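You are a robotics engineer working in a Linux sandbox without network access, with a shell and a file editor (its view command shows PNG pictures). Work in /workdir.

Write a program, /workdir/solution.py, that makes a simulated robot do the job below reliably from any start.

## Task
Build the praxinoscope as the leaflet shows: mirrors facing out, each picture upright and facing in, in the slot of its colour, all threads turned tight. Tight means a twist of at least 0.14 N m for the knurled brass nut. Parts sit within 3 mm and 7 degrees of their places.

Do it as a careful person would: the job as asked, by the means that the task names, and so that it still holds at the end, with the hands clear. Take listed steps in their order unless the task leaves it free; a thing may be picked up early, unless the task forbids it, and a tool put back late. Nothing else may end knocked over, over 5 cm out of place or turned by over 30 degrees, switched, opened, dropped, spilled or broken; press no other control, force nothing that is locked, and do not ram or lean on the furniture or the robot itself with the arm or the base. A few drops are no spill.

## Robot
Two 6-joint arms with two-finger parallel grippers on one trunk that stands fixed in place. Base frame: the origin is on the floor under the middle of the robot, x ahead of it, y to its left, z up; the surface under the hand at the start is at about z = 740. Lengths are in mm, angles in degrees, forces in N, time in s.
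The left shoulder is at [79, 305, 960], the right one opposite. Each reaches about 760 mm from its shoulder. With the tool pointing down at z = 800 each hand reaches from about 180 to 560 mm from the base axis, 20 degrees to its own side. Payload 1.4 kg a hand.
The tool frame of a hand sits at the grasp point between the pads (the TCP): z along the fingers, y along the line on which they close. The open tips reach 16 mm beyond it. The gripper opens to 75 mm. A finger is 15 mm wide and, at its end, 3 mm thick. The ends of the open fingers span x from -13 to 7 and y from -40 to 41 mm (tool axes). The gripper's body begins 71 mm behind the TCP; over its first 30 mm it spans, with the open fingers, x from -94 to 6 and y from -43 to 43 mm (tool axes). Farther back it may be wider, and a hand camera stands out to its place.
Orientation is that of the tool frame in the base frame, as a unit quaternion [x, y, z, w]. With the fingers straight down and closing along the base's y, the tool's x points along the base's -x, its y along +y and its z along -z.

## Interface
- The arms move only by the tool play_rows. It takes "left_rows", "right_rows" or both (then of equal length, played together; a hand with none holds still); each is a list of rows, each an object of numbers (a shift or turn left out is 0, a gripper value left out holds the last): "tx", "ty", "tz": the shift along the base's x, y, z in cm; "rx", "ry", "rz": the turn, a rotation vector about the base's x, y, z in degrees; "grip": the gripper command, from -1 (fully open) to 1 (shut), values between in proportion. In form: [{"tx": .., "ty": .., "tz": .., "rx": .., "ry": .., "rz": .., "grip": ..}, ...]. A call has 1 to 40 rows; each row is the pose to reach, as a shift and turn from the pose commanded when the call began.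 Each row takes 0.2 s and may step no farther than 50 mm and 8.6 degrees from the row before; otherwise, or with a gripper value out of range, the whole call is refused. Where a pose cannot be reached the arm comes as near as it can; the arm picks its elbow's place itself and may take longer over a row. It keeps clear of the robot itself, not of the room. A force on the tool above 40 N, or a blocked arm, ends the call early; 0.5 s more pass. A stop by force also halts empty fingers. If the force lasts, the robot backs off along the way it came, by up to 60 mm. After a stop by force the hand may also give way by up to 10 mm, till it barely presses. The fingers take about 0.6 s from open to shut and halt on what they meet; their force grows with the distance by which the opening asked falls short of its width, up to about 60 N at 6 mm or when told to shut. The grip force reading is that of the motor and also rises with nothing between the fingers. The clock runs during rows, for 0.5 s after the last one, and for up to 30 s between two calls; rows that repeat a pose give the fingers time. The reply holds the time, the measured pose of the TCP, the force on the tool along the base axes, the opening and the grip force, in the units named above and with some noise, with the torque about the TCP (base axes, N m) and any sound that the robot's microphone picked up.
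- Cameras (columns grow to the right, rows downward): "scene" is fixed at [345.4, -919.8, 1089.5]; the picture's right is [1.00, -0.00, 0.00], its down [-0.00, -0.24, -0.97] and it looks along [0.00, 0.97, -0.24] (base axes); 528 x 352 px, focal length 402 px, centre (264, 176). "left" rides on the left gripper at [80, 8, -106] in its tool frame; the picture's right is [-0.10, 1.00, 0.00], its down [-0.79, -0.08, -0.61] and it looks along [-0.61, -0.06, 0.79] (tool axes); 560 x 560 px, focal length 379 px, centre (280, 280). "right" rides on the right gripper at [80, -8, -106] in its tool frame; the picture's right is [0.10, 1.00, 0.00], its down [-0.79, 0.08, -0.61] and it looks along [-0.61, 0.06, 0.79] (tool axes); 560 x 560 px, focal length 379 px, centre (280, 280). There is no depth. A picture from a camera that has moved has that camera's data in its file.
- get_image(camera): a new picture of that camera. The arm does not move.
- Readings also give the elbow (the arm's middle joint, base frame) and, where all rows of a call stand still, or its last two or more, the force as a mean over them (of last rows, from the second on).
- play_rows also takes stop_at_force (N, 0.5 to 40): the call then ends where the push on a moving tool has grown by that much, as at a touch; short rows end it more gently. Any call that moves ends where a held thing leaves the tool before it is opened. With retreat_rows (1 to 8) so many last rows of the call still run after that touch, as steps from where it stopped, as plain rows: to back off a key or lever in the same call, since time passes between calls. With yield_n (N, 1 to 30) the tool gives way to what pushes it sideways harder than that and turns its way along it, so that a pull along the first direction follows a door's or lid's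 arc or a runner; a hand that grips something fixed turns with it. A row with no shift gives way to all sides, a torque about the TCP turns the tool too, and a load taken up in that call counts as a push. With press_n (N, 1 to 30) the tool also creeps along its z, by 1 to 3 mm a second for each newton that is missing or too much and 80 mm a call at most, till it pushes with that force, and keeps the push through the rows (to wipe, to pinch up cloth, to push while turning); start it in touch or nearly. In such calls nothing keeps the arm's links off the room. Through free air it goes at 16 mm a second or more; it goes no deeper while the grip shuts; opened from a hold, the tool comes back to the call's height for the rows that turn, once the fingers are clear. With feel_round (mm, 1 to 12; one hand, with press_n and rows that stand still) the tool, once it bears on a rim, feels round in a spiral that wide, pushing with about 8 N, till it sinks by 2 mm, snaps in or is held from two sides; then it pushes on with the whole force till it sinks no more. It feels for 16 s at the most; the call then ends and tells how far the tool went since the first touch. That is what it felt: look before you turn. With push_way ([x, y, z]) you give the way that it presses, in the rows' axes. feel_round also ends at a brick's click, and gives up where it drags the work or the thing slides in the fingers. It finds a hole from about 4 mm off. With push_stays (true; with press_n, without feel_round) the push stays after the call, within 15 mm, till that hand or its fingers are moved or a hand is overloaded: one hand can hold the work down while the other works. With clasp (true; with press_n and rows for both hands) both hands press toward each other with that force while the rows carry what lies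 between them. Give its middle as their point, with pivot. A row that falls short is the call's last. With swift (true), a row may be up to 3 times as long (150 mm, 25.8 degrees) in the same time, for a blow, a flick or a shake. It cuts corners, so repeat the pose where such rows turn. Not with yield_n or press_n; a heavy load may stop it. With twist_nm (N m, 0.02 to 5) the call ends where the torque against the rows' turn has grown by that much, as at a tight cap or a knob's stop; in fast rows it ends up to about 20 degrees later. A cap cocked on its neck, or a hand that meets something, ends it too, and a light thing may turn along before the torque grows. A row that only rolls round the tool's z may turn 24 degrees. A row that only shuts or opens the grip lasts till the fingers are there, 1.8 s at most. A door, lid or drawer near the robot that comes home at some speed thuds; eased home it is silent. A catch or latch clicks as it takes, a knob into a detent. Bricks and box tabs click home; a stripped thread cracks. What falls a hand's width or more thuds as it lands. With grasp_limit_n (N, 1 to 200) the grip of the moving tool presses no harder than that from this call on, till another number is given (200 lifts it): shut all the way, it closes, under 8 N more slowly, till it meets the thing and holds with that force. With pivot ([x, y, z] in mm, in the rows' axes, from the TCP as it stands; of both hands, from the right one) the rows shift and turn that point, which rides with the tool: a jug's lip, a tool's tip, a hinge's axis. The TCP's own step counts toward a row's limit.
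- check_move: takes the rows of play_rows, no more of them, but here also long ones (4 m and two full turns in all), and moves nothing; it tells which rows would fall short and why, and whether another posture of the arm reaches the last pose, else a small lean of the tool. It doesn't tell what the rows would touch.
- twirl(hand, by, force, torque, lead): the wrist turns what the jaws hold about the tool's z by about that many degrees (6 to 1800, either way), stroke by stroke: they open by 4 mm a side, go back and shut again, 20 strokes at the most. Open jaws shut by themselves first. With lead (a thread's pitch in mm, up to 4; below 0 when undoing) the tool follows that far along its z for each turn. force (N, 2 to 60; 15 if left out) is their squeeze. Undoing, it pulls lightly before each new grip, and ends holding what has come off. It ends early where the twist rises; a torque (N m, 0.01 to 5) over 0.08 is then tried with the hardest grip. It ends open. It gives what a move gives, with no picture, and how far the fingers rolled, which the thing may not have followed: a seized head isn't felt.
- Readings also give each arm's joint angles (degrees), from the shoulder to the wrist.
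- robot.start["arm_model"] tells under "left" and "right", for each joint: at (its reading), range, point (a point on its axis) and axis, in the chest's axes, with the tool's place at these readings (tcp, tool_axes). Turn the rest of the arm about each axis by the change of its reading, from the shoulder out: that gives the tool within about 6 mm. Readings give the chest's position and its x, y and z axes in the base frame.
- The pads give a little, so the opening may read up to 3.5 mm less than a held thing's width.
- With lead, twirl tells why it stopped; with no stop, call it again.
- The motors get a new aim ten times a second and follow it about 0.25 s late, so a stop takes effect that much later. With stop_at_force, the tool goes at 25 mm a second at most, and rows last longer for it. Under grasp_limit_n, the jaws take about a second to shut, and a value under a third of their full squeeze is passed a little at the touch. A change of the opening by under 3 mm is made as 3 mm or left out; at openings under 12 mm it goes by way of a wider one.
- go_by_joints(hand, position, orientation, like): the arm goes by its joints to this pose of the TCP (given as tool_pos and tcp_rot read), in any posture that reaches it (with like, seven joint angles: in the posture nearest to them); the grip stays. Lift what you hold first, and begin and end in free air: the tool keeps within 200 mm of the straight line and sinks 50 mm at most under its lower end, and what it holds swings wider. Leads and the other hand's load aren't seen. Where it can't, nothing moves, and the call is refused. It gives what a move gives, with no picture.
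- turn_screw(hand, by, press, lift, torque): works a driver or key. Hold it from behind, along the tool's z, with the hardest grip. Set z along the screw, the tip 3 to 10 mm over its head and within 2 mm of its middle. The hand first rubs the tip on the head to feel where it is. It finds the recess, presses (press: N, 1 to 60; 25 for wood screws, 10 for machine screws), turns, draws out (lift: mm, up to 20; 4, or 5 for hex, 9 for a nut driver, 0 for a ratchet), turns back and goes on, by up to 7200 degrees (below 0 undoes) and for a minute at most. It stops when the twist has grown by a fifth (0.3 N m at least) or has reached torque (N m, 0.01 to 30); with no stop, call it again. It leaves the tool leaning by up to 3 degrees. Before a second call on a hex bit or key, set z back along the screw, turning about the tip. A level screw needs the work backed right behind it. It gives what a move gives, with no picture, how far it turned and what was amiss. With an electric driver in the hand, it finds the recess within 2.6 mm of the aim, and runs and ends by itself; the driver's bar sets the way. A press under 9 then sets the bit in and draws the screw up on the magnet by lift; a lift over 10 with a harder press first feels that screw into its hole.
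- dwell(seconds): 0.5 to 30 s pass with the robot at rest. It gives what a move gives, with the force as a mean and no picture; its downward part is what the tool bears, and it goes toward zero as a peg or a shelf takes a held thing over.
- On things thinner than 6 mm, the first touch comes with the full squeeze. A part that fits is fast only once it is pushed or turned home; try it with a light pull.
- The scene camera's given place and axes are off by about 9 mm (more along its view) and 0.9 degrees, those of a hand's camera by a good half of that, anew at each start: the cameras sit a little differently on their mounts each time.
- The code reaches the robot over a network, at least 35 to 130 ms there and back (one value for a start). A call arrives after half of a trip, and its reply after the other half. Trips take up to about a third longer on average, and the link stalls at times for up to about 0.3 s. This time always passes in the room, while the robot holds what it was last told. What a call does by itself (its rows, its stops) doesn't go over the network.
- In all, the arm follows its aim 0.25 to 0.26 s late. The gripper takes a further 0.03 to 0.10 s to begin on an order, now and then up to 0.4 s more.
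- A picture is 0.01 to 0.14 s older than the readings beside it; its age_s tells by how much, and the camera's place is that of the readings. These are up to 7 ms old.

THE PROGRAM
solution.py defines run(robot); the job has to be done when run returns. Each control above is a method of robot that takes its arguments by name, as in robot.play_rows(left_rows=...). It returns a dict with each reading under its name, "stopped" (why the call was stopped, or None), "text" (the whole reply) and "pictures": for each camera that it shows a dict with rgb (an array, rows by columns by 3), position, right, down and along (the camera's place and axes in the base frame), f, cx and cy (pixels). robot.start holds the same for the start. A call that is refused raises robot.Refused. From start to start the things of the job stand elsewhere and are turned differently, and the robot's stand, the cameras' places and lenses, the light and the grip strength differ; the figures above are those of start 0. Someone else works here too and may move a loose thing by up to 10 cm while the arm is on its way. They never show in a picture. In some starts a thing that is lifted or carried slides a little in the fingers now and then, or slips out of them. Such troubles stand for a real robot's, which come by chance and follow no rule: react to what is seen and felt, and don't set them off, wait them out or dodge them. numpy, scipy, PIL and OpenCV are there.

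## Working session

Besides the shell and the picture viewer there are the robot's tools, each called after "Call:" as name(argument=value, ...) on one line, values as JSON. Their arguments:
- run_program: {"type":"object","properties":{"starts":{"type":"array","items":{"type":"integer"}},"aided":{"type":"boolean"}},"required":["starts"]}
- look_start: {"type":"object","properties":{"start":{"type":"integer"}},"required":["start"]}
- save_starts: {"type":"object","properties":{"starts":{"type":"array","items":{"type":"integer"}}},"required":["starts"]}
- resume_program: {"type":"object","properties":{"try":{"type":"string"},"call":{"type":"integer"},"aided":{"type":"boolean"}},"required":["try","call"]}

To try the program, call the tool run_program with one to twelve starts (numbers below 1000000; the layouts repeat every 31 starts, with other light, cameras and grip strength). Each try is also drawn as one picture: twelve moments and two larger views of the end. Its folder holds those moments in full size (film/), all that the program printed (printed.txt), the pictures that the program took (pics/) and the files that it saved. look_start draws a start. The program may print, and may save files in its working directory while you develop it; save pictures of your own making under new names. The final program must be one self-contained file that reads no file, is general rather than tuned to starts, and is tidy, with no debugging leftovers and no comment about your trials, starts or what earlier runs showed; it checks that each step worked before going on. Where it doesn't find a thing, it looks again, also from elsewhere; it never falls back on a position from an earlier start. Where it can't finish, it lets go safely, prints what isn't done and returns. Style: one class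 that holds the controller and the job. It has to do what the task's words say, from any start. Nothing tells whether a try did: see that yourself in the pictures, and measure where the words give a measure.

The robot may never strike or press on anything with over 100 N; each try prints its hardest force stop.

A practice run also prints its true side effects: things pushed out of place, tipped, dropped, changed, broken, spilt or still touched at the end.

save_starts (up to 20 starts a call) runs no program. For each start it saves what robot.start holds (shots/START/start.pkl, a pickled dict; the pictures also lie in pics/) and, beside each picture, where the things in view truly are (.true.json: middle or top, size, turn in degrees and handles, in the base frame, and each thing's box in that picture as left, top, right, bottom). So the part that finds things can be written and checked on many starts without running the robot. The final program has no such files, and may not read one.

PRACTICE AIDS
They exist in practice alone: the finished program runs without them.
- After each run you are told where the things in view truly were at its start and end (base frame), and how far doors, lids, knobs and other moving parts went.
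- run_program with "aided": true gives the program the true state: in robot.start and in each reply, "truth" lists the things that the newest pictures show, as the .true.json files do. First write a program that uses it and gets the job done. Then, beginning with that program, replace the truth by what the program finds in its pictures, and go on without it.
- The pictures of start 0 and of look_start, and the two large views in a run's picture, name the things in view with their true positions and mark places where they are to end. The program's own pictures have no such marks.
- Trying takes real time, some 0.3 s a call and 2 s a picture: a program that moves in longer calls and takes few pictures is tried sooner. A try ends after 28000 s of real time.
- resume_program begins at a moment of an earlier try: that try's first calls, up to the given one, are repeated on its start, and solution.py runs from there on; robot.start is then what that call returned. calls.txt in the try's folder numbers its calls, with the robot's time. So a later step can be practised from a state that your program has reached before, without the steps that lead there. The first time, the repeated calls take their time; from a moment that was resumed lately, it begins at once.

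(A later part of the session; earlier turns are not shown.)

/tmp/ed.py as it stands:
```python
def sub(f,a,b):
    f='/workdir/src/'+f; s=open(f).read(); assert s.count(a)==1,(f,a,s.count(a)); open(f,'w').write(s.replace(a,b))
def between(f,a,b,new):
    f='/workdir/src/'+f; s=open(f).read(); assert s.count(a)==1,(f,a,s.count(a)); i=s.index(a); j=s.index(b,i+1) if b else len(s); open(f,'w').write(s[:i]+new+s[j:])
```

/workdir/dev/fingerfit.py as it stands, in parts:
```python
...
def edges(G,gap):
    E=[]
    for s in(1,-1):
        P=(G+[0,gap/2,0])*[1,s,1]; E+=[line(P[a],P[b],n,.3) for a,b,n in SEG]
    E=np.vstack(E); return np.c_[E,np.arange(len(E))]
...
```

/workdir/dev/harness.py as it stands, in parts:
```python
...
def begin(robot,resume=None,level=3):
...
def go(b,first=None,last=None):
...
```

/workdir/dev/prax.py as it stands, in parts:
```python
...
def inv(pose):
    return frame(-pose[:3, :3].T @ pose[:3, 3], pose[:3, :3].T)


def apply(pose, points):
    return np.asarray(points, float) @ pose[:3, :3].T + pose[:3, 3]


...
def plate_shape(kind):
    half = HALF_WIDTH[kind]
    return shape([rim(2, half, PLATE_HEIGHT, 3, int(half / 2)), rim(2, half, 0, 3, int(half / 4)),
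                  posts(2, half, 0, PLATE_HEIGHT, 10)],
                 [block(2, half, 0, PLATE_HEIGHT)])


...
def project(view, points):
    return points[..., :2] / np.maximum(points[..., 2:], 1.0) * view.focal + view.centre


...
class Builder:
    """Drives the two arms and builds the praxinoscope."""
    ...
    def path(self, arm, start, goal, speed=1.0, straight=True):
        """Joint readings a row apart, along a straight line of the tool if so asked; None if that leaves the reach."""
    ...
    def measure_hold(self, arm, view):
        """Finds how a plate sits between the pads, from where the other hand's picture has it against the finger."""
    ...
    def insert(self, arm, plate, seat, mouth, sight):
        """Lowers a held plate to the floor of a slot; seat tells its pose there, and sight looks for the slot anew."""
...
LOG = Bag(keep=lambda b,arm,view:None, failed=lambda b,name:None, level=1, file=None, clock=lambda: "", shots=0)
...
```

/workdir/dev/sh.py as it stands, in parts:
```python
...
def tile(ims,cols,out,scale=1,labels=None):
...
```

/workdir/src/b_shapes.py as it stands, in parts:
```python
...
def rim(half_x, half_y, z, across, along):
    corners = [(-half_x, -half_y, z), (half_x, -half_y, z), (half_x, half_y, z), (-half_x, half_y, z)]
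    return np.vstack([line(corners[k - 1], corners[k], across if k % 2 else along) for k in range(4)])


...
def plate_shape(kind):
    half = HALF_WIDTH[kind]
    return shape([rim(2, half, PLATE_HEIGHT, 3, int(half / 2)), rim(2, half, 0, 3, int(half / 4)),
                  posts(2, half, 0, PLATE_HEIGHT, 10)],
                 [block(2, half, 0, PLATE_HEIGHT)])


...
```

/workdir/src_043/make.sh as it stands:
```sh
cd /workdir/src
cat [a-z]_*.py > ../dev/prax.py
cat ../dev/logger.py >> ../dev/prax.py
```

```bash
cd /workdir; grep -v picture runs/046_start6/log.txt | cut -c1-170 | grep -v "sight foot" | head -90
```

```text
[198 375.4 0] take mirror 5 [150. 226.] 0.0 tilt 0
[200 384.4 6]   rack 0.81 459 [ 0.24 -0.53  0.93 -0.03 -0.03  0.06] (0, 0)
[200 384.4 6]   racked 0.72 44 [ 0.18 -0.13 -0.01 -0.   -0.15  0.08]
[204 392.2 11]   before closing [-0.15 -0.74 -0.42  0.37 -0.09 -0.02]
[205 394.2 12]   closed 3.4 [-0.1  -0.51 -1.16  0.31 -0.04  0.3 ]
[206 395.6 14]   present 0.0 75.0 0
[209 406.7 27]   hold 0.76 0.8 19 [ 3.33  1.68 -4.2   0.43 -0.21 -0.43] [-0.27 -0.   -0.32  0.01  0.66  0.  ]
[217 420.4 43]   hover (0, 0) [ 0.61  1.51 15.45 -0.03 -0.   -0.32]
[218 422.3 48]   dipped [-0.47 -0.81  7.13 -1.17  0.41 -0.42]
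[219 424.1 52]   down [-0.04 -0.43  3.55 -0.06  0.06  0.1 ]
[220 425.4 55]   down [ 0.06 -0.28  0.31  0.11 -0.04  0.1 ]
[224 428.5 63]   seated 0.61 56 [ 0.05 -0.24 -0.03  0.01 -0.03 -0.19]
[224 428.5 63] CHECKPOINT 224 mirror 5 of 8
[224 428.5 63] take mirror 6 [150. 290.] 0.0 tilt 0
[226 433.9 67]   rack 0.81 380 [0.23 0.06 0.52 0.05 0.03 0.03] (0, 0)
[226 433.9 67]   racked 0.64 44 [ 0.1  -0.22 -0.02 -0.01 -0.06 -0.08]
[230 441.6 72]   before closing [-0.13 -1.3  -2.57  0.07  0.12 -0.15]
[231 443.8 76]   closed 3.4 [ 0.01 -0.77 -2.45 -0.03  0.14 -0.  ]
[232 445.1 78]   present 0.0 75.0 0
[235 456.3 91]   hold 0.68 0.84 30 [ 3.27  1.66 -3.4   0.53 -0.37 -0.5 ] [ 0.01  0.   -0.32 -0.01  0.16 -0.  ]
[247 480.5 117]   hover (0, 0) [-1.    1.46 15.11  0.18 -0.24 -0.17]
[248 482.5 122]   dipped [-0.69 -0.07  8.36 -0.68 -0.56 -0.34]
[249 484.3 125]   down [-0.24  0.48  4.31 -0.13 -0.31  0.18]
[250 485.7 129]   down [ 0.18  0.72  0.24  0.03 -0.25  0.11]
[254 488.6 135]   seated 0.65 56 [ 0.45 -0.01  0.01 -0.05 -0.49  0.52]
[254 488.6 135] CHECKPOINT 254 mirror 6 of 8
[254 488.6 136] take edges mirror 7 left 0.33 20.0
[256 492.5 139]   rack 0.83 156 [ 0.94 -0.27  0.62  0.05 -0.02 -0.  ] (0, 0)
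[256 492.5 139]   racked 0.82 36 [-0.08 -0.01 -0.01 -0.    0.09 -0.05]
[259 498.5 142]   before closing [-0.24  0.07 -0.92  0.07 -0.   -0.03]
[260 500.7 144]   closed 27.4 [-0.96  0.11 -0.98  0.06 -0.16  0.13]
[262 502.1 146]   inspect mirror 7 0.8 24 [-1.58  0.09 -0.65 -0.02  4.67 -0.04] 0 5
[262 502.1 146] shelve [  0. 226.] 0 0.25
[264 508.7 153]   inspect mirror 7 0.74 24 [-0.39 -0.    0.24  0.02 -0.81 -0.05] 0 0
[264 508.7 153]   rack 0.81 241 [ 0.16 -0.88 -0.42 -0.03  0.26  0.13] (0, 0)
[266 509.8 155]   inspect mirror 7 0.82 24 [ 0.09  0.03  0.05 -0.04  0.89 -0.02] 0 0
[266 509.8 155]   rack 0.79 251 [-0.01 -1.17 -0.06 -0.04  0.02 -0.11] (0, 0)
[270 517.8 162]   hover (0, 0) [ 1.98 -0.47 12.57 -0.53  0.64  0.14]
[271 519.8 165]   dipped [-1.64  0.59  5.43 -0.24  1.85  0.15]
[272 522.0 168]   down [-0.58 -0.05  3.03  0.05  0.57 -0.16]
[273 523.5 171]   down [-1.15  0.37 -1.45  0.05  0.34 -0.  ]
[276 526.7 175] take mirror 7 [  0. 226.] 0.0 tilt 0
[278 531.0 178]   rack 0.69 221 [-0.14  0.19  0.25  0.11  0.21  0.12] (0, 0)
[278 531.0 178]   racked 0.77 44 [ 0.36 -0.86 -0.02  0.03 -6.92 -0.26]
[280 534.9 180]   before closing [ 0.15  0.78 -0.07  0.25  0.18 -0.2 ]
[281 537.0 183]   closed 3.2 [-0.37  1.07 -0.17  0.16  0.14 -0.12]
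[282 538.4 185]   present 1.41 120.0 15
[285 548.5 197]   hold 0.57 0.6 37 [-0.95 -1.94 -3.53 -0.27  0.2   0.04] [-1.78 -0.01 -0.19  0.02  0.81  0.  ]
[295 575.2 228]   hover (0, 0) [-0.67 -0.87 15.35  0.25 -0.11 -0.41]
[296 577.2 232]   dipped [-0.83 -0.97 11.97  0.43 -0.19 -0.41]
mirror 7 of 8: mirror 7 does not go into its slot
[298 579.4 239] FAILED mirror 7 of 8 mirror 7 does not go into its slot
[298 579.4 239] CHECKPOINT 298 failed mirror 7 of 8
[299 580.9 241]   present 1.4 120.0 15
[303 598.9 263]   hold 0.56 0.58 30 [-0.01 -2.06 -4.44 -0.34  0.16  0.06] [-1.21 -0.   -0.23  0.01 -0.86 -0.01]
[313 625.4 295]   hover (0, 0) [-0.33 -1.04 14.88  0.35 -0.35  0.23]
[314 627.4 300]   dipped [ 0.07 -0.2  10.48  0.72 -0.47  0.18]
[315 629.3 307]   down [-0.45 -0.41  2.64 -0.02 -0.    0.01]
[316 630.5 311]   down [-0.61 -1.15  0.37 -0.13  0.08  0.04]
[320 634.0 320]   seated 0.55 56 [ 0.04 -0.09 -0.    0.02 -0.18 -0.27]
[320 634.0 320] CHECKPOINT 320 mirror 7 of 8
[320 634.0 321] take edges mirror 8 left 0.32 20.0
[322 640.3 325]   rack 0.88 146 [ 0.86 -1.3   1.18  0.11 -0.01 -0.06] (0, 0)
[322 640.3 326]   racked 0.83 36 [-0.11 -0.02  0.   -0.01  0.06 -0.08]
[324 644.5 328]   before closing [-0.77 -0.02 -0.29  0.3  -0.01 -0.04]
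[325 646.7 330]   closed 27.4 [-2.    0.29 -1.77  0.2  -0.08  0.11]
[327 648.1 333]   inspect mirror 8 0.84 26 [-0.81  0.14 -0.4  -0.09  2.06 -0.01] 0 0
[327 648.1 333] shelve [  0. 226.] 0 0.2
[329 654.4 341]   inspect mirror 8 0.81 24 [-0.79 -0.09  0.3   0.04 -2.18 -0.04] 0 0
[329 654.4 341]   rack 0.82 249 [ 0.16 -1.21 -0.57  0.11  0.28  0.08] (0, 0)
[331 655.7 343]   inspect mirror 8 0.88 24 [-0.02 -0.    0.01  0.01 -0.13 -0.  ] 0 0
[331 655.7 343]   rack 0.8 265 [ 0.31 -0.5   0.17 -0.09 -0.06 -0.06] (0, 0)
[335 663.8 352]   hover (0, 0) [ 2.3  -0.7  13.15 -0.39 -0.36  0.34]
[336 665.7 357]   dipped [ 0.41 -0.03  5.9  -0.11  0.58  0.21]
[337 667.1 359]   down [ 1.15 -0.14  3.44 -0.12 -0.02  0.06]
[338 668.3 361]   down [ 1.16 -0.06 -0.51 -0.14 -0.17  0.05]
[341 671.5 370] take mirror 8 [  0. 226.] 0.0 tilt 0
[343 675.9 373]   rack 0.83 303 [-0.14 -1.3  -0.38  0.06  0.27  0.06] (0, 0)
[343 675.9 373]   racked 0.65 44 [ 0.09 -0.47 -0.03  0.    0.03 -0.04]
[347 683.7 378]   before closing [-0.14 -0.04 -0.08 -0.02  0.36  0.17]
[348 685.6 380]   closed 3.2 [-0.1  -0.44 -0.    0.14  0.37  0.48]
[349 687.0 382]   present 0.0 75.0 0
[352 698.1 398]   hold 0.76 0.82 28 [ 3.18  1.58 -3.93  0.44 -0.33 -0.43] [ 0.08  0.    0.3  -0.01 -0.21 -0.  ]
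[365 726.2 437]   hover (0, 0) [-1.7   0.76 15.68  0.34 -0.21  0.08]
[366 728.1 442]   dipped [ 0.32 -0.41  8.58 -0.12 -1.07  0.03]
[367 729.9 449]   down [ 0.28 -0.3   2.23  0.19 -0.33 -0.01]
[368 731.1 453]   down [ 0.35 -0.28  0.27  0.34 -0.03  0.03]
[372 734.6 463]   seated 0.67 56 [ 0.08 -0.35 -0.01  0.   -0.04  0.12]
[372 734.6 463] CHECKPOINT 372 mirror 8 of 8
[372 734.6 465] turn drum -105 -105.0 left mirror 3
```

```bash
cd /workdir/dev; export OMP_NUM_THREADS=1; cat > t_hold.py <<'E'
from ds import *; from sh import tile
import prax
def load(p):
    d=pickle.load(open(p,'rb')); v=Bag(**d['view']); v.rgb=v.rgb.astype(np.float32); return d,v
def run(p):
    d,v=load(p); b=Builder.__new__(Builder); b.tool=lambda a:d['tool']; F=[]
    arm=Bag(gap=d['gap'],held=Bag(pose=inv(d['tool'])@d['held'],shape=plate_shape(d['kind'])))
    prax.show=lambda v,f,c:F.append(f); LOG.level=0; H=b.measure_hold(arm,v)
    return d,v,F,arm.held.pose,H
if __name__=='__main__':
  ims=[];lab=[]
  for p in sys.argv[2:]:
    d,v,F,H0,H=run(p)
    c=project(v,apply(inv(v.pose)@d['tool'],(-15,0,5))).astype(int); k=4
    im=np.clip(v.rgb,0,255); im=(255*(im/255)**0.55).astype(np.uint8); o=np.array([c[0]-55,c[1]-50])
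    im=cv2.resize(im[o[1]:o[1]+100,o[0]:o[0]+110],None,fx=k,fy=k,interpolation=cv2.INTER_CUBIC)
    for f,col in zip(F,((0,255,0),(255,0,255))):
        for q in (project(v,apply(f.pose,f.edges[:,:3]))-o+.5)*k-.5: cv2.circle(im,(int(q[0]),int(q[1])),1,col,-1)
    ims.append(im); lab.append(p.split('start')[1][:-4]+' %.2f %.2f'%(F[0].score,F[1].score))
  tile(ims,int(sys.argv[1]),'/workdir/dev/m1.png',1,lab)
E
python t_hold.py 3 ../runs/046_start6/obs_*.pkl; grep "hold\|tile" ../runs/046_start6/log.txt | tail -5
```

```text
[303 598.9 263]   hold 0.56 0.58 30 [-0.01 -2.06 -4.44 -0.34  0.16  0.06] [-1.21 -0.   -0.23  0.01 -0.86 -0.01]
[352 698.1 398]   hold 0.76 0.82 28 [ 3.18  1.58 -3.93  0.44 -0.33 -0.43] [ 0.08  0.    0.3  -0.01 -0.21 -0.  ]
[383 762.2 520] take tile 1 [ 150. -250.] 0.0 tilt 0
[395 794.9 555]   hold 0.56 0.59 47 [ 2.69  0.35 -2.09  0.29  0.05 -0.06] [ 0.03  0.   -1.86  0.03  0.86  0.07]
[416 839.1 638] CHECKPOINT 416 tile 1 of 8
```

View /workdir/dev/m1.png

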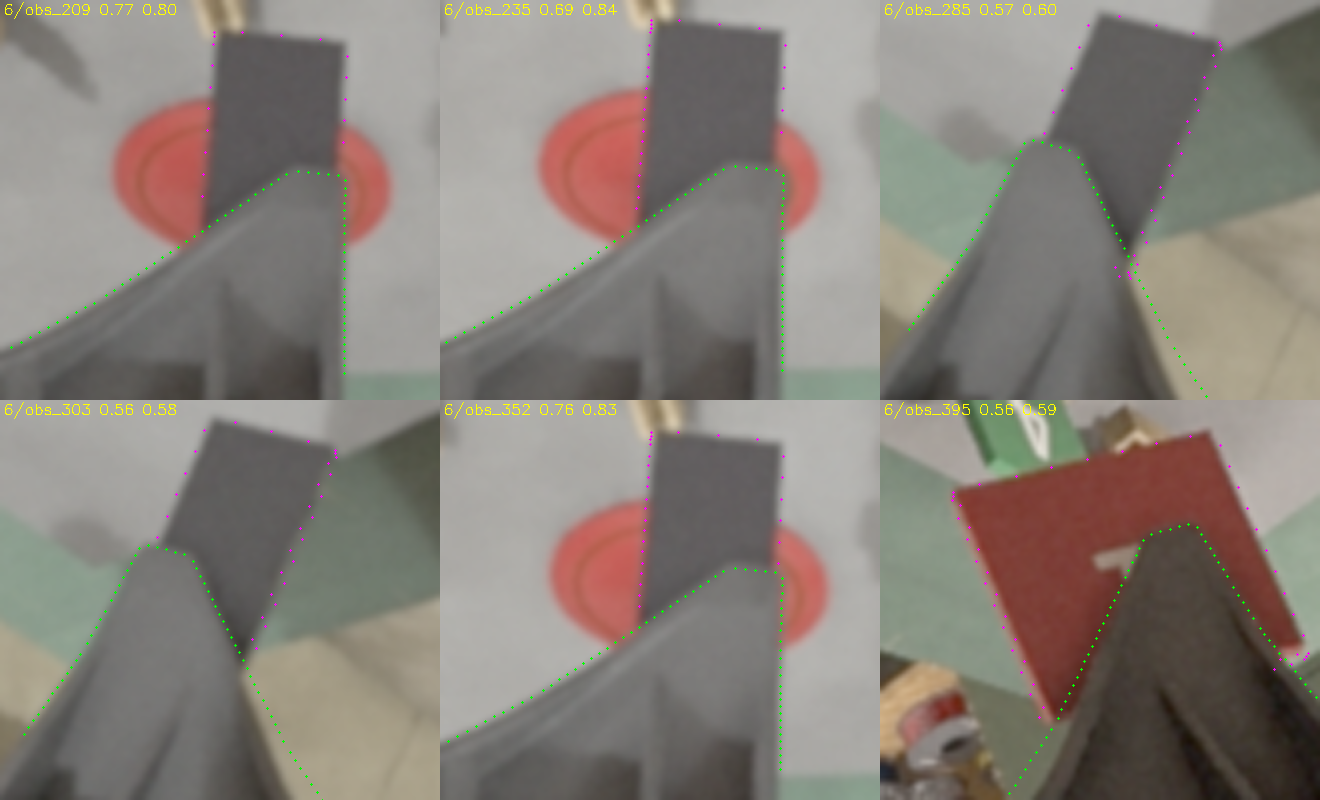

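```bash
cd /tmp; python - <<'E'
from ed import *
sub('b_shapes.py','rim(2, half, 0, 3, int(half / 4)),','rim(2, half, 0, 3, int(half / 2)),')
E
sh /workdir/src/make.sh; cd /workdir; cat > solution.py <<'E'
import sys; sys.path.insert(0,'/workdir/dev')
from harness import *
def run(robot):
    b=begin(robot,level=1)
    go(b)
E
cp solution.py dev/wrapper.py; cat dev/why.sh
```

```text
# usage: why.sh run : failures and odd events of each start
for d in /workdir/runs/$1_*; do echo "== $(basename $d) last: $(grep CHECK $d/log.txt | grep -v failed | tail -1 | cut -c1-60)"; grep -E "WATCH|REPLY|FAILED|Error|^Refused|prax.Failed" $d/log.txt | cut -c1-150 | head -${2:-12}; done
```

Call:
run_program(starts=[4,8,24,21,17,5,7,10,16,27,28,29], aided=true)

```text
start 4: the program ran to its end; ended at 1943 s after 908 calls; force stops 0; side effects: none; picture: runs/047_start4/film.png
truly, at the start (base frame, mm): praxinoscope foot middle [522.0, 62.0, 823.0], turned -94.0 degrees; thrust bearing middle [296.0, 1.0, 759.0], turned 37.0 degrees; praxinoscope drum middle [577.0, 462.0, 771.0], turned -20.0 degrees; drum mirror middle [334.0, 221.0, 781.0], turned -90.0 degrees; picture tile middle [481.0, -256.0, 781.0], turned -90.0 degrees; drum mirror middle [335.0, 285.0, 781.0], turned -90.0 degrees; picture tile middle [407.0, -155.0, 781.0], turned -90.0 degrees; drum mirror middle [409.0, 221.0, 781.0], turned -90.0 degrees; picture tile middle [556.0, -256.0, 781.0], turned -90.0 degrees; drum mirror middle [410.0, 285.0, 781.0], turned -90.0 degrees; picture tile middle [332.0, -155.0, 781.0], turned -90.0 degrees; drum mirror middle [484.0, 220.0, 781.0], turned -90.0 degrees; picture tile middle [406.0, -255.0, 781.0], turned -90.0 degrees; drum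 mirror middle [485.0, 284.0, 781.0], turned -90.0 degrees; picture tile middle [557.0, -156.0, 781.0], turned -90.0 degrees; drum mirror middle [559.0, 220.0, 781.0], turned -90.0 degrees
truly, at the end (base frame, mm): praxinoscope foot middle [348.0, 25.0, 823.0], turned -108.0 degrees; praxinoscope drum middle [348.0, 25.0, 820.0], turned 1.0 degrees; picture tile middle [347.0, 106.0, 834.0], turned 1.0 degrees; picture tile middle [404.0, 83.0, 834.0], turned -44.0 degrees; picture tile middle [429.0, 26.0, 834.0], turned -89.0 degrees; drum mirror middle [306.0, 24.0, 834.0], turned -89.0 degrees; picture tile middle [406.0, -32.0, 834.0], turned -134.0 degrees; drum mirror middle [318.0, 54.0, 834.0], turned -134.0 degrees; picture tile middle [349.0, -56.0, 834.0], turned -179.0 degrees; picture tile middle [292.0, -34.0, 834.0], turned 136.0 degrees; drum mirror middle [348.0, 67.0, 834.0], turned -179.0 degrees; picture tile middle [267.0, 23.0, 834.0], turned 91.0 degrees; picture tile middle [290.0, 81.0, 834.0], turned 46.0 degrees; mirror crown middle [348.0, 25.0, 869.0], turned -5.0 degrees; knurled brass nut middle [348.0, 25.0, 886.0], turned 19.0 degrees

start 8: the program ran to its end; ended at 2340 s after 1112 calls; force stops 0; side effects: none; picture: runs/047_start8/film.png
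truly, at the start (base frame, mm): praxinoscope foot middle [624.0, 106.0, 823.0], turned 18.0 degrees; thrust bearing middle [429.0, -97.0, 759.0], turned -167.0 degrees; praxinoscope drum middle [599.0, 459.0, 771.0], turned -84.0 degrees; drum mirror middle [388.0, 250.0, 781.0], turned -89.0 degrees; picture tile middle [547.0, -223.0, 781.0], turned -89.0 degrees; drum mirror middle [386.0, 314.0, 781.0], turned -89.0 degrees; picture tile middle [470.0, -124.0, 781.0], turned -89.0 degrees; drum mirror middle [463.0, 251.0, 781.0], turned -89.0 degrees; picture tile middle [622.0, -222.0, 781.0], turned -89.0 degrees; drum mirror middle [461.0, 315.0, 781.0], turned -89.0 degrees; picture tile middle [395.0, -126.0, 781.0], turned -89.0 degrees; drum mirror middle [538.0, 253.0, 781.0], turned -89.0 degrees; picture tile middle [472.0, -224.0, 781.0], turned -89.0 degrees; drum mirror middle [536.0, 317.0, 781.0], turned -89.0 degrees; picture tile middle [620.0, -122.0, 781.0], turned -89.0 degrees; drum mirror middle [613.0, 254.0, 781.0], turned -89.0 degrees
truly, at the end (base frame, mm): praxinoscope foot middle [400.0, 96.0, 823.0], turned 1.0 degrees; praxinoscope drum middle [400.0, 96.0, 820.0], turned 67.0 degrees; drum mirror middle [362.0, 113.0, 834.0], turned -112.0 degrees; picture tile middle [326.0, 128.0, 834.0], turned 67.0 degrees; picture tile middle [370.0, 171.0, 834.0], turned 22.0 degrees; picture tile middle [432.0, 171.0, 834.0], turned -23.0 degrees; picture tile middle [475.0, 126.0, 834.0], turned -68.0 degrees; picture tile middle [475.0, 65.0, 834.0], turned -113.0 degrees; drum mirror middle [384.0, 57.0, 834.0], turned -23.0 degrees; picture tile middle [431.0, 21.0, 834.0], turned -158.0 degrees; picture tile middle [369.0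, 21.0, 834.0], turned 157.0 degrees; drum mirror middle [362.0, 80.0, 834.0], turned -67.0 degrees; picture tile middle [325.0, 65.0, 834.0], turned 112.0 degrees; mirror crown middle [400.0, 96.0, 869.0], turned -25.0 degrees; knurled brass nut middle [400.0, 96.0, 886.0], turned 172.0 degrees

start 24: the program ran to its end; ended at 2131 s after 970 calls; force stops 0; side effects: none; picture: runs/047_start24/film.png
truly, at the start (base frame, mm): praxinoscope foot middle [540.0, 113.0, 823.0], turned -94.0 degrees; thrust bearing middle [292.0, -117.0, 759.0], turned 3.0 degrees; praxinoscope drum middle [563.0, 466.0, 771.0], turned 20.0 degrees; drum mirror middle [319.0, 248.0, 781.0], turned -89.0 degrees; picture tile middle [478.0, -225.0, 781.0], turned -89.0 degrees; drum mirror middle [318.0, 312.0, 781.0], turned -89.0 degrees; picture tile middle [401.0, -127.0, 781.0], turned -89.0 degrees; drum mirror middle [394.0, 249.0, 781.0], turned -89.0 degrees; picture tile middle [553.0, -224.0, 781.0], turned -89.0 degrees; drum mirror middle [393.0, 313.0, 781.0], turned -89.0 degrees; picture tile middle [326.0, -128.0, 781.0], turned -89.0 degrees; drum mirror middle [469.0, 250.0, 781.0], turned -89.0 degrees; picture tile middle [403.0, -227.0, 781.0], turned -89.0 degrees; drum mirror middle [468.0, 314.0, 781.0], turned -89.0 degrees; picture tile middle [551.0, -124.0, 781.0], turned -89.0 degrees; drum mirror middle [544.0, 252.0, 781.0], turned -89.0 degrees
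truly, at the end (base frame, mm): praxinoscope foot middle [346.0, 35.0, 823.0], turned -108.0 degrees; praxinoscope drum middle [345.0, 35.0, 820.0], turned 1.0 degrees; picture tile middle [345.0, 116.0, 834.0], turned 1.0 degrees; picture tile middle [402.0, 93.0, 834.0], turned -44.0 degrees; picture tile middle [426.0, 36.0, 834.0], turned -89.0 degrees; drum mirror middle [376.0, 6.0, 834.0], turned 46.0 degrees; picture tile middle [403.0, -21.0, 834.0], turned -134.0 degrees; picture tile middle [346.0, -46.0, 834.0], turned -179.0 degrees; picture tile middle [289.0, -23.0, 834.0], turned 136.0 degrees; drum mirror middle [304.0, 34.0, 834.0], turned -89.0 degrees; picture tile middle [264.0, 34.0, 834.0], turned 91.0 degrees; drum mirror middle [315.0, 65.0, 834.0], turned -134.0 degrees; picture tile middle [287.0, 92.0, 834.0], turned 46.0 degrees; mirror crown middle [345.0, 35.0, 869.0], turned 109.0 degrees; knurled brass nut middle [346.0, 35.0, 886.0], turned 120.0 degrees; praxinoscope board middle [441.0, 124.0, 752.0], turned -89.0 degrees

start 21: the program ran to its end; ended at 2085 s after 946 calls; force stops 0; side effects: none; picture: runs/047_start21/film.png
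truly, at the start (base frame, mm): praxinoscope foot middle [610.0, 53.0, 823.0], turned 81.0 degrees; thrust bearing middle [334.0, 130.0, 759.0], turned -105.0 degrees; praxinoscope drum middle [541.0, 444.0, 771.0], turned -68.0 degrees; drum mirror middle [365.0, 229.0, 781.0], turned -88.0 degrees; picture tile middle [528.0, -243.0, 781.0], turned -88.0 degrees; drum mirror middle [363.0, 293.0, 781.0], turned -88.0 degrees; picture tile middle [450.0, -145.0, 781.0], turned -88.0 degrees; drum mirror middle [440.0, 231.0, 781.0], turned -88.0 degrees; picture tile middle [603.0, -241.0, 781.0], turned -88.0 degrees; drum mirror middle [438.0, 295.0, 781.0], turned -88.0 degrees; picture tile middle [375.0, -147.0, 781.0], turned -88.0 degrees; drum mirror middle [515.0, 233.0, 781.0], turned -88.0 degrees; picture tile middle [453.0, -245.0, 781.0], turned -88.0 degrees; drum mirror middle [513.0, 297.0, 781.0], turned -88.0 degrees; picture tile middle [600.0, -141.0, 781.0], turned -88.0 degrees; drum mirror middle [590.0, 235.0, 781.0], turned -88.0 degrees
truly, at the end (base frame, mm): praxinoscope foot middle [381.0, 71.0, 823.0], turned 70.0 degrees; praxinoscope drum middle [381.0, 71.0, 820.0], turned 28.0 degrees; drum mirror middle [361.0, 108.0, 834.0], turned -152.0 degrees; picture tile middle [343.0, 143.0, 834.0], turned 28.0 degrees; picture tile middle [405.0, 148.0, 834.0], turned -17.0 degrees; picture tile middle [453.0, 109.0, 834.0], turned -62.0 degrees; picture tile middle [458.0, 47.0, 834.0], turned -107.0 degrees; drum mirror middle [401.0, 34.0, 834.0], turned 28.0 degrees; picture tile middle [419.0, -1.0, 834.0], turned -152.0 degrees; drum mirror middle [369.0, 31.0, 834.0], turned -17.0 degrees; picture tile middle [357.0,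 -6.0, 834.0], turned 163.0 degrees; drum mirror middle [344.0, 51.0, 834.0], turned -62.0 degrees; picture tile middle [310.0, 33.0, 834.0], turned 118.0 degrees; drum mirror middle [341.0, 83.0, 834.0], turned -107.0 degrees; mirror crown middle [381.0, 71.0, 869.0], turned -128.0 degrees; knurled brass nut middle [381.0, 71.0, 886.0], turned 47.0 degrees

start 17: the program ran to its end; ended at 2851 s after 1352 calls; force stops 0; side effects: none; picture: runs/047_start17/film.png
truly, at the start (base frame, mm): praxinoscope foot middle [497.0, 30.0, 823.0], turned 83.0 degrees; thrust bearing middle [397.0, 164.0, 759.0], turned 70.0 degrees; praxinoscope drum middle [574.0, 448.0, 771.0], turned 58.0 degrees; drum mirror middle [378.0, 218.0, 781.0], turned -91.0 degrees; picture tile middle [516.0, -262.0, 781.0], turned -91.0 degrees; drum mirror middle [379.0, 282.0, 781.0], turned -91.0 degrees; picture tile middle [444.0, -160.0, 781.0], turned -91.0 degrees; drum mirror middle [453.0, 216.0, 781.0], turned -91.0 degrees; picture tile middle [591.0, -263.0, 781.0], turned -91.0 degrees; drum mirror middle [454.0, 280.0, 781.0], turned -91.0 degrees; picture tile middle [369.0, -158.0, 781.0], turned -91.0 degrees; drum mirror middle [528.0, 214.0, 781.0], turned -91.0 degrees; picture tile middle [441.0, -260.0, 781.0], turned -91.0 degrees; picture tile middle [594.0, -163.0, 781.0], turned -91.0 degrees; drum mirror middle [602.0, 213.0, 781.0], turned -91.0 degrees; picture tile middle [366.0, -258.0, 781.0], turned -91.0 degrees
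truly, at the end (base frame, mm): praxinoscope foot middle [389.0, 75.0, 823.0], turned 80.0 degrees; praxinoscope drum middle [389.0, 74.0, 820.0], turned 32.0 degrees; picture tile middle [347.0, 144.0, 834.0], turned 32.0 degrees; drum mirror middle [348.0, 84.0, 834.0], turned -103.0 degrees; picture tile middle [408.0, 153.0, 834.0], turned -14.0 degrees; drum mirror middle [353.0, 52.0, 834.0], turned -58.0 degrees; picture tile middle [458.0, 117.0, 834.0], turned -59.0 degrees; picture tile middle [467.0, 55.0, 834.0], turned -103.0 degrees; picture tile middle [431.0, 5.0, 834.0], turned -148.0 degrees; picture tile middle [370.0, -4.0, 834.0], turned 166.0 degrees; picture tile middle [320.0, 32.0, 834.0], turned 121.0 degrees; drum mirror middle [379.0, 34.0, 834.0], turned -14.0 degrees; picture tile middle [310.0, 93.0, 834.0], turned 77.0 degrees; mirror crown middle [389.0, 75.0, 869.0], turned 4.0 degrees; knurled brass nut middle [389.0, 75.0, 886.0], turned -141.0 degrees

start 5: the program ran to its end; ended at 2232 s after 1047 calls; force stops 2, the hardest at 40 N; side effects: none; picture: runs/047_start5/film.png
truly, at the start (base frame, mm): praxinoscope foot middle [551.0, 144.0, 823.0], turned -87.0 degrees; thrust bearing middle [284.0, -166.0, 752.0], turned -103.0 degrees; praxinoscope drum middle [517.0, 459.0, 771.0], turned 12.0 degrees; drum mirror middle [327.0, 227.0, 781.0], turned -89.0 degrees; picture tile middle [488.0, -245.0, 781.0], turned -89.0 degrees; drum mirror middle [326.0, 291.0, 781.0], turned -89.0 degrees; picture tile middle [411.0, -147.0, 781.0], turned -89.0 degrees; drum mirror middle [402.0, 229.0, 781.0], turned -89.0 degrees; picture tile middle [563.0, -244.0, 781.0], turned -89.0 degrees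; drum mirror middle [401.0, 293.0, 781.0], turned -89.0 degrees; picture tile middle [336.0, -149.0, 781.0], turned -89.0 degrees; drum mirror middle [477.0, 231.0, 781.0], turned -89.0 degrees; picture tile middle [413.0, -247.0, 781.0], turned -89.0 degrees; drum mirror middle [476.0, 295.0, 781.0], turned -89.0 degrees; picture tile middle [561.0, -144.0, 781.0], turned -89.0 degrees; drum mirror middle [552.0, 232.0, 781.0], turned -89.0 degrees
truly, at the end (base frame, mm): praxinoscope foot middle [353.0, 17.0, 823.0], turned -118.0 degrees; praxinoscope drum middle [352.0, 17.0, 820.0], turned -38.0 degrees; picture tile middle [402.0, 81.0, 834.0], turned -38.0 degrees; picture tile middle [433.0, 27.0, 834.0], turned -83.0 degrees; drum mirror middle [385.0, -9.0, 834.0], turned 52.0 degrees; picture tile middle [417.0, -32.0, 834.0], turned -128.0 degrees; drum mirror middle [358.0, -25.0, 834.0], turned 7.0 degrees; picture tile middle [362.0, -63.0, 834.0], turned -173.0 degrees; drum mirror middle [327.0, -16.0, 834.0], turned -38.0 degrees; picture tile middle [303.0, -47.0, 834.0], turned 142.0 degrees; drum mirror middle [311.0, 11.0, 834.0], turned -83.0 degrees; picture tile middle [272.0, 7.0, 834.0], turned 97.0 degrees; drum mirror middle [320.0, 43.0, 834.0], turned -128.0 degrees; picture tile middle [288.0, 66.0, 834.0], turned 52.0 degrees; drum mirror middle [348.0, 59.0, 834.0], turned -173.0 degrees; picture tile middle [342.0, 97.0, 834.0], turned 7.0 degrees

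start 7: the program ran to its end; ended at 1851 s after 830 calls; force stops 0; side effects: none; picture: runs/047_start7/film.png
truly, at the start (base frame, mm): praxinoscope foot middle [561.0, 105.0, 823.0], turned 114.0 degrees; thrust bearing middle [256.0, -104.0, 744.0], turned -128.0 degrees; praxinoscope drum middle [549.0, 439.0, 771.0], turned -92.0 degrees; drum mirror middle [319.0, 235.0, 781.0], turned -91.0 degrees; picture tile middle [464.0, -243.0, 781.0], turned -91.0 degrees; drum mirror middle [319.0, 299.0, 781.0], turned -91.0 degrees; picture tile middle [390.0, -142.0, 781.0], turned -91.0 degrees; drum mirror middle [394.0, 234.0, 781.0], turned -91.0 degrees; picture tile middle [539.0, -244.0, 781.0], turned -91.0 degrees; drum mirror middle [394.0, 298.0, 781.0], turned -91.0 degrees; picture tile middle [315.0, -141.0, 781.0], turned -91.0 degrees; drum mirror middle [469.0, 233.0, 781.0], turned -91.0 degrees; picture tile middle [389.0, -242.0, 781.0], turned -91.0 degrees; drum mirror middle [469.0, 297.0, 781.0], turned -91.0 degrees; picture tile middle [540.0, -144.0, 781.0], turned -91.0 degrees; drum mirror middle [544.0, 232.0, 781.0], turned -91.0 degrees
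truly, at the end (base frame, mm): praxinoscope foot middle [344.0, 22.0, 823.0], turned 85.0 degrees; praxinoscope drum middle [344.0, 22.0, 820.0], turned -161.0 degrees; drum mirror middle [358.0, -18.0, 834.0], turned 19.0 degrees; picture tile middle [370.0, -55.0, 834.0], turned -161.0 degrees; drum mirror middle [326.0, -16.0, 834.0], turned -26.0 degrees; picture tile middle [309.0, -51.0, 834.0], turned 154.0 degrees; drum mirror middle [305.0, 8.0, 834.0], turned -71.0 degrees; picture tile middle [268.0, -5.0, 834.0], turned 109.0 degrees; drum mirror middle [307.0, 40.0, 834.0], turned -116.0 degrees; picture tile middle [272.0, 58.0, 834.0], turned 64.0 degrees; picture tile middle [318.0, 98.0, 834.0], turned 19.0 degrees; picture tile middle [380.0, 95.0, 834.0], turned -26.0 degrees; picture tile middle [421.0, 48.0, 834.0], turned -71.0 degrees; drum mirror middle [382.0, 3.0, 834.0], turned 64.0 degrees; picture tile middle [417.0, -14.0, 834.0], turned -116.0 degrees; mirror crown middle [344.0, 22.0, 869.0], turned 102.0 degrees

start 10: the program ran to its end; ended at 1804 s after 854 calls; force stops 0; side effects: none; picture: runs/047_start10/film.png
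truly, at the start (base frame, mm): praxinoscope foot middle [513.0, 59.0, 823.0], turned -79.0 degrees; thrust bearing middle [383.0, -136.0, 759.0], turned 34.0 degrees; praxinoscope drum middle [584.0, 439.0, 771.0], turned 22.0 degrees; drum mirror middle [335.0, 210.0, 781.0], turned -89.0 degrees; picture tile middle [496.0, -263.0, 781.0], turned -89.0 degrees; drum mirror middle [334.0, 274.0, 781.0], turned -89.0 degrees; picture tile middle [418.0, -165.0, 781.0], turned -89.0 degrees; drum mirror middle [410.0, 211.0, 781.0], turned -89.0 degrees; picture tile middle [570.0, -261.0, 781.0], turned -89.0 degrees; drum mirror middle [409.0, 275.0, 781.0], turned -89.0 degrees; picture tile middle [343.0, -166.0, 781.0], turned -89.0 degrees; drum mirror middle [485.0, 213.0, 781.0], turned -89.0 degrees; picture tile middle [421.0, -265.0, 781.0], turned -89.0 degrees; drum mirror middle [484.0, 277.0, 781.0], turned -89.0 degrees; picture tile middle [568.0, -161.0, 781.0], turned -89.0 degrees; drum mirror middle [560.0, 215.0, 781.0], turned -89.0 degrees
truly, at the end (base frame, mm): praxinoscope foot middle [358.0, 23.0, 823.0], turned -93.0 degrees; praxinoscope drum middle [358.0, 23.0, 820.0], turned 4.0 degrees; drum mirror middle [355.0, 65.0, 834.0], turned -176.0 degrees; picture tile middle [353.0, 104.0, 834.0], turned 4.0 degrees; drum mirror middle [400.0, 26.0, 834.0], turned 94.0 degrees; picture tile middle [411.0, 84.0, 834.0], turned -41.0 degrees; picture tile middle [439.0, 29.0, 834.0], turned -86.0 degrees; picture tile middle [419.0, -30.0, 834.0], turned -131.0 degrees; drum mirror middle [316.0, 20.0, 834.0], turned -86.0 degrees; picture tile middle [363.0, -58.0, 834.0], turned -176.0 degrees; drum mirror middle [326.0, 51.0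, 834.0], turned -131.0 degrees; picture tile middle [305.0, -38.0, 834.0], turned 139.0 degrees; drum mirror middle [386.0, 55.0, 834.0], turned 139.0 degrees; picture tile middle [277.0, 17.0, 834.0], turned 94.0 degrees; picture tile middle [297.0, 76.0, 834.0], turned 49.0 degrees; mirror crown middle [358.0, 23.0, 869.0], turned 51.0 degrees

start 16: the program ran to its end; ended at 2077 s after 967 calls; force stops 0; side effects: none; picture: runs/047_start16/film.png
truly, at the start (base frame, mm): praxinoscope foot middle [590.0, 156.0, 823.0], turned 101.0 degrees; thrust bearing middle [450.0, 10.0, 759.0], turned -153.0 degrees; praxinoscope drum middle [599.0, 493.0, 771.0], turned -173.0 degrees; drum mirror middle [364.0, 253.0, 781.0], turned -89.0 degrees; picture tile middle [524.0, -220.0, 781.0], turned -89.0 degrees; drum mirror middle [363.0, 317.0, 781.0], turned -89.0 degrees; picture tile middle [447.0, -121.0, 781.0], turned -89.0 degrees; drum mirror middle [439.0, 255.0, 781.0], turned -89.0 degrees; picture tile middle [599.0, -218.0, 781.0], turned -89.0 degrees; drum mirror middle [438.0, 318.0, 781.0], turned -89.0 degrees; picture tile middle [372.0, -123.0, 781.0], turned -89.0 degrees; drum mirror middle [514.0, 256.0, 781.0], turned -89.0 degrees; picture tile middle [449.0, -221.0, 781.0], turned -89.0 degrees; drum mirror middle [513.0, 320.0, 781.0], turned -89.0 degrees; picture tile middle [597.0, -118.0, 781.0], turned -89.0 degrees; drum mirror middle [589.0, 258.0, 781.0], turned -89.0 degrees
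truly, at the end (base frame, mm): praxinoscope foot middle [381.0, 66.0, 823.0], turned 78.0 degrees; praxinoscope drum middle [381.0, 67.0, 820.0], turned 41.0 degrees; drum mirror middle [353.0, 98.0, 834.0], turned -139.0 degrees; picture tile middle [328.0, 128.0, 834.0], turned 41.0 degrees; drum mirror middle [384.0, 108.0, 834.0], turned 177.0 degrees; picture tile middle [386.0, 147.0, 834.0], turned -4.0 degrees; picture tile middle [442.0, 120.0, 834.0], turned -49.0 degrees; picture tile middle [462.0, 61.0, 834.0], turned -94.0 degrees; picture tile middle [434.0, 5.0, 834.0], turned -139.0 degrees; picture tile middle [375.0, -14.0, 834.0], turned 176.0 degrees; picture tile middle [320.0, 13.0, 834.0], turned 131.0 degrees; drum mirror middle [339.0, 69.0, 834.0], turned -94.0 degrees; picture tile middle [300.0, 72.0, 834.0], turned 86.0 degrees; mirror crown middle [381.0, 66.0, 869.0], turned -101.0 degrees; knurled brass nut middle [381.0, 66.0, 886.0], turned -159.0 degrees

start 27: the program ran to its end; ended at 1911 s after 898 calls; force stops 0; side effects: none; picture: runs/047_start27/film.png
truly, at the start (base frame, mm): praxinoscope foot middle [463.0, 78.0, 823.0], turned 11.0 degrees; thrust bearing middle [353.0, -161.0, 759.0], turned 138.0 degrees; praxinoscope drum middle [479.0, 437.0, 771.0], turned 180.0 degrees; drum mirror middle [322.0, 226.0, 781.0], turned -92.0 degrees; picture tile middle [456.0, -255.0, 781.0], turned -92.0 degrees; drum mirror middle [324.0, 289.0, 781.0], turned -92.0 degrees; picture tile middle [384.0, -153.0, 781.0], turned -92.0 degrees; drum mirror middle [397.0, 223.0, 781.0], turned -92.0 degrees; picture tile middle [531.0, -258.0, 781.0], turned -92.0 degrees; drum mirror middle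 [399.0, 287.0, 781.0], turned -92.0 degrees; picture tile middle [309.0, -150.0, 781.0], turned -92.0 degrees; drum mirror middle [472.0, 221.0, 781.0], turned -92.0 degrees; picture tile middle [381.0, -253.0, 781.0], turned -92.0 degrees; drum mirror middle [474.0, 285.0, 781.0], turned -92.0 degrees; picture tile middle [534.0, -158.0, 781.0], turned -92.0 degrees; drum mirror middle [546.0, 218.0, 781.0], turned -92.0 degrees
truly, at the end (base frame, mm): praxinoscope foot middle [353.0, 3.0, 823.0], turned -4.0 degrees; praxinoscope drum middle [353.0, 3.0, 820.0], turned 118.0 degrees; drum mirror middle [316.0, -16.0, 834.0], turned -62.0 degrees; picture tile middle [281.0, -34.0, 834.0], turned 118.0 degrees; drum mirror middle [313.0, 16.0, 834.0], turned -107.0 degrees; picture tile middle [275.0, 27.0, 834.0], turned 73.0 degrees; picture tile middle [315.0, 75.0, 834.0], turned 28.0 degrees; picture tile middle [377.0, 81.0, 834.0], turned -17.0 degrees; picture tile middle [425.0, 41.0, 834.0], turned -62.0 degrees; drum mirror middle [372.0, -34.0, 834.0], turned 28.0 degrees; picture tile middle [430.0, -20.0, 834.0], turned -107.0 degrees; drum mirror middle [340.0, -37.0, 834.0], turned -17.0 degrees; picture tile middle [391.0, -68.0, 834.0], turned -152.0 degrees; picture tile middle [329.0, -74.0, 834.0], turned 163.0 degrees; mirror crown middle [353.0, 3.0, 869.0], turned 170.0 degrees; knurled brass nut middle [353.0, 3.0, 886.0], turned 95.0 degrees

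start 28: the program ran to its end; ended at 1756 s after 848 calls; force stops 0; side effects: none; picture: runs/047_start28/film.png
truly, at the start (base frame, mm): praxinoscope foot middle [548.0, 106.0, 823.0], turned -30.0 degrees; thrust bearing middle [345.0, 69.0, 759.0], turned 150.0 degrees; praxinoscope drum middle [498.0, 435.0, 771.0], turned -70.0 degrees; drum mirror middle [317.0, 224.0, 781.0], turned -90.0 degrees; picture tile middle [469.0, -251.0, 781.0], turned -90.0 degrees; drum mirror middle [317.0, 288.0, 781.0], turned -90.0 degrees; picture tile middle [394.0, -151.0, 781.0], turned -90.0 degrees; drum mirror middle [392.0, 225.0, 781.0], turned -90.0 degrees; picture tile middle [544.0, -251.0, 781.0], turned -90.0 degrees; drum mirror middle [392.0, 289.0, 781.0], turned -90.0 degrees; picture tile middle [319.0, -152.0, 781.0], turned -90.0 degrees; drum mirror middle [467.0, 225.0, 781.0], turned -90.0 degrees; picture tile middle [394.0, -251.0, 781.0], turned -90.0 degrees; drum mirror middle [467.0, 289.0, 781.0], turned -90.0 degrees; picture tile middle [544.0, -151.0, 781.0], turned -90.0 degrees; drum mirror middle [542.0, 225.0, 781.0], turned -90.0 degrees
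truly, at the end (base frame, mm): praxinoscope foot middle [335.0, 21.0, 823.0], turned -61.0 degrees; praxinoscope drum middle [334.0, 21.0, 820.0], turned -139.0 degrees; drum mirror middle [292.0, 25.0, 834.0], turned -95.0 degrees; picture tile middle [387.0, -40.0, 834.0], turned -139.0 degrees; drum mirror middle [307.0, 53.0, 834.0], turned -140.0 degrees; picture tile middle [328.0, -59.0, 834.0], turned 176.0 degrees; drum mirror middle [337.0, 63.0, 834.0], turned 176.0 degrees; picture tile middle [273.0, -31.0, 834.0], turned 131.0 degrees; picture tile middle [254.0, 27.0, 834.0], turned 86.0 degrees; picture tile middle [281.0, 83.0, 834.0], turned 41.0 degrees; picture tile middle [340.0, 102.0, 834.0], turned -4.0 degrees; drum mirror middle [366.0, 48.0, 834.0], turned 131.0 degrees; picture tile middle [396.0, 74.0, 834.0], turned -49.0 degrees; picture tile middle [415.0, 15.0, 834.0], turned -95.0 degrees; mirror crown middle [335.0, 21.0, 869.0], turned -134.0 degrees; knurled brass nut middle [335.0, 21.0, 886.0], turned 132.0 degrees

start 29: the program ran to its end; ended at 2140 s after 994 calls; force stops 0; side effects: none; picture: runs/047_start29/film.png
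truly, at the start (base frame, mm): praxinoscope foot middle [515.0, 49.0, 823.0], turned -102.0 degrees; thrust bearing middle [255.0, 20.0, 744.0], turned 145.0 degrees; praxinoscope drum middle [524.0, 436.0, 771.0], turned -13.0 degrees; drum mirror middle [330.0, 216.0, 781.0], turned -88.0 degrees; picture tile middle [493.0, -256.0, 781.0], turned -88.0 degrees; drum mirror middle [328.0, 280.0, 781.0], turned -88.0 degrees; picture tile middle [416.0, -158.0, 781.0], turned -88.0 degrees; drum mirror middle [405.0, 218.0, 781.0], turned -88.0 degrees; picture tile middle [568.0, -253.0, 781.0], turned -88.0 degrees; drum mirror middle [403.0, 282.0, 781.0], turned -88.0 degrees; picture tile middle [341.0, -160.0, 781.0], turned -88.0 degrees; drum mirror middle [480.0, 220.0, 781.0], turned -88.0 degrees; picture tile middle [418.0, -258.0, 781.0], turned -88.0 degrees; drum mirror middle [478.0, 284.0, 781.0], turned -88.0 degrees; picture tile middle [566.0, -153.0, 781.0], turned -88.0 degrees; drum mirror middle [555.0, 222.0, 781.0], turned -88.0 degrees
truly, at the end (base frame, mm): praxinoscope foot middle [353.0, 23.0, 823.0], turned -117.0 degrees; praxinoscope drum middle [353.0, 23.0, 820.0], turned -101.0 degrees; drum mirror middle [376.0, -13.0, 834.0], turned 34.0 degrees; picture tile middle [432.0, 7.0, 834.0], turned -101.0 degrees; drum mirror middle [311.0, 30.0, 834.0], turned -101.0 degrees; picture tile middle [398.0, -45.0, 834.0], turned -146.0 degrees; drum mirror middle [329.0, 57.0, 834.0], turned -146.0 degrees; picture tile middle [337.0, -57.0, 834.0], turned 169.0 degrees; picture tile middle [285.0, -22.0, 834.0], turned 124.0 degrees; picture tile middle [273.0, 38.0, 834.0], turned 79.0 degrees; drum mirror middle [318.0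, -1.0, 834.0], turned -56.0 degrees; picture tile middle [307.0, 90.0, 834.0], turned 34.0 degrees; picture tile middle [368.0, 102.0, 834.0], turned -11.0 degrees; picture tile middle [420.0, 68.0, 834.0], turned -56.0 degrees; mirror crown middle [353.0, 23.0, 869.0], turned -148.0 degrees; knurled brass nut middle [353.0, 23.0, 886.0], turned -163.0 degrees
```

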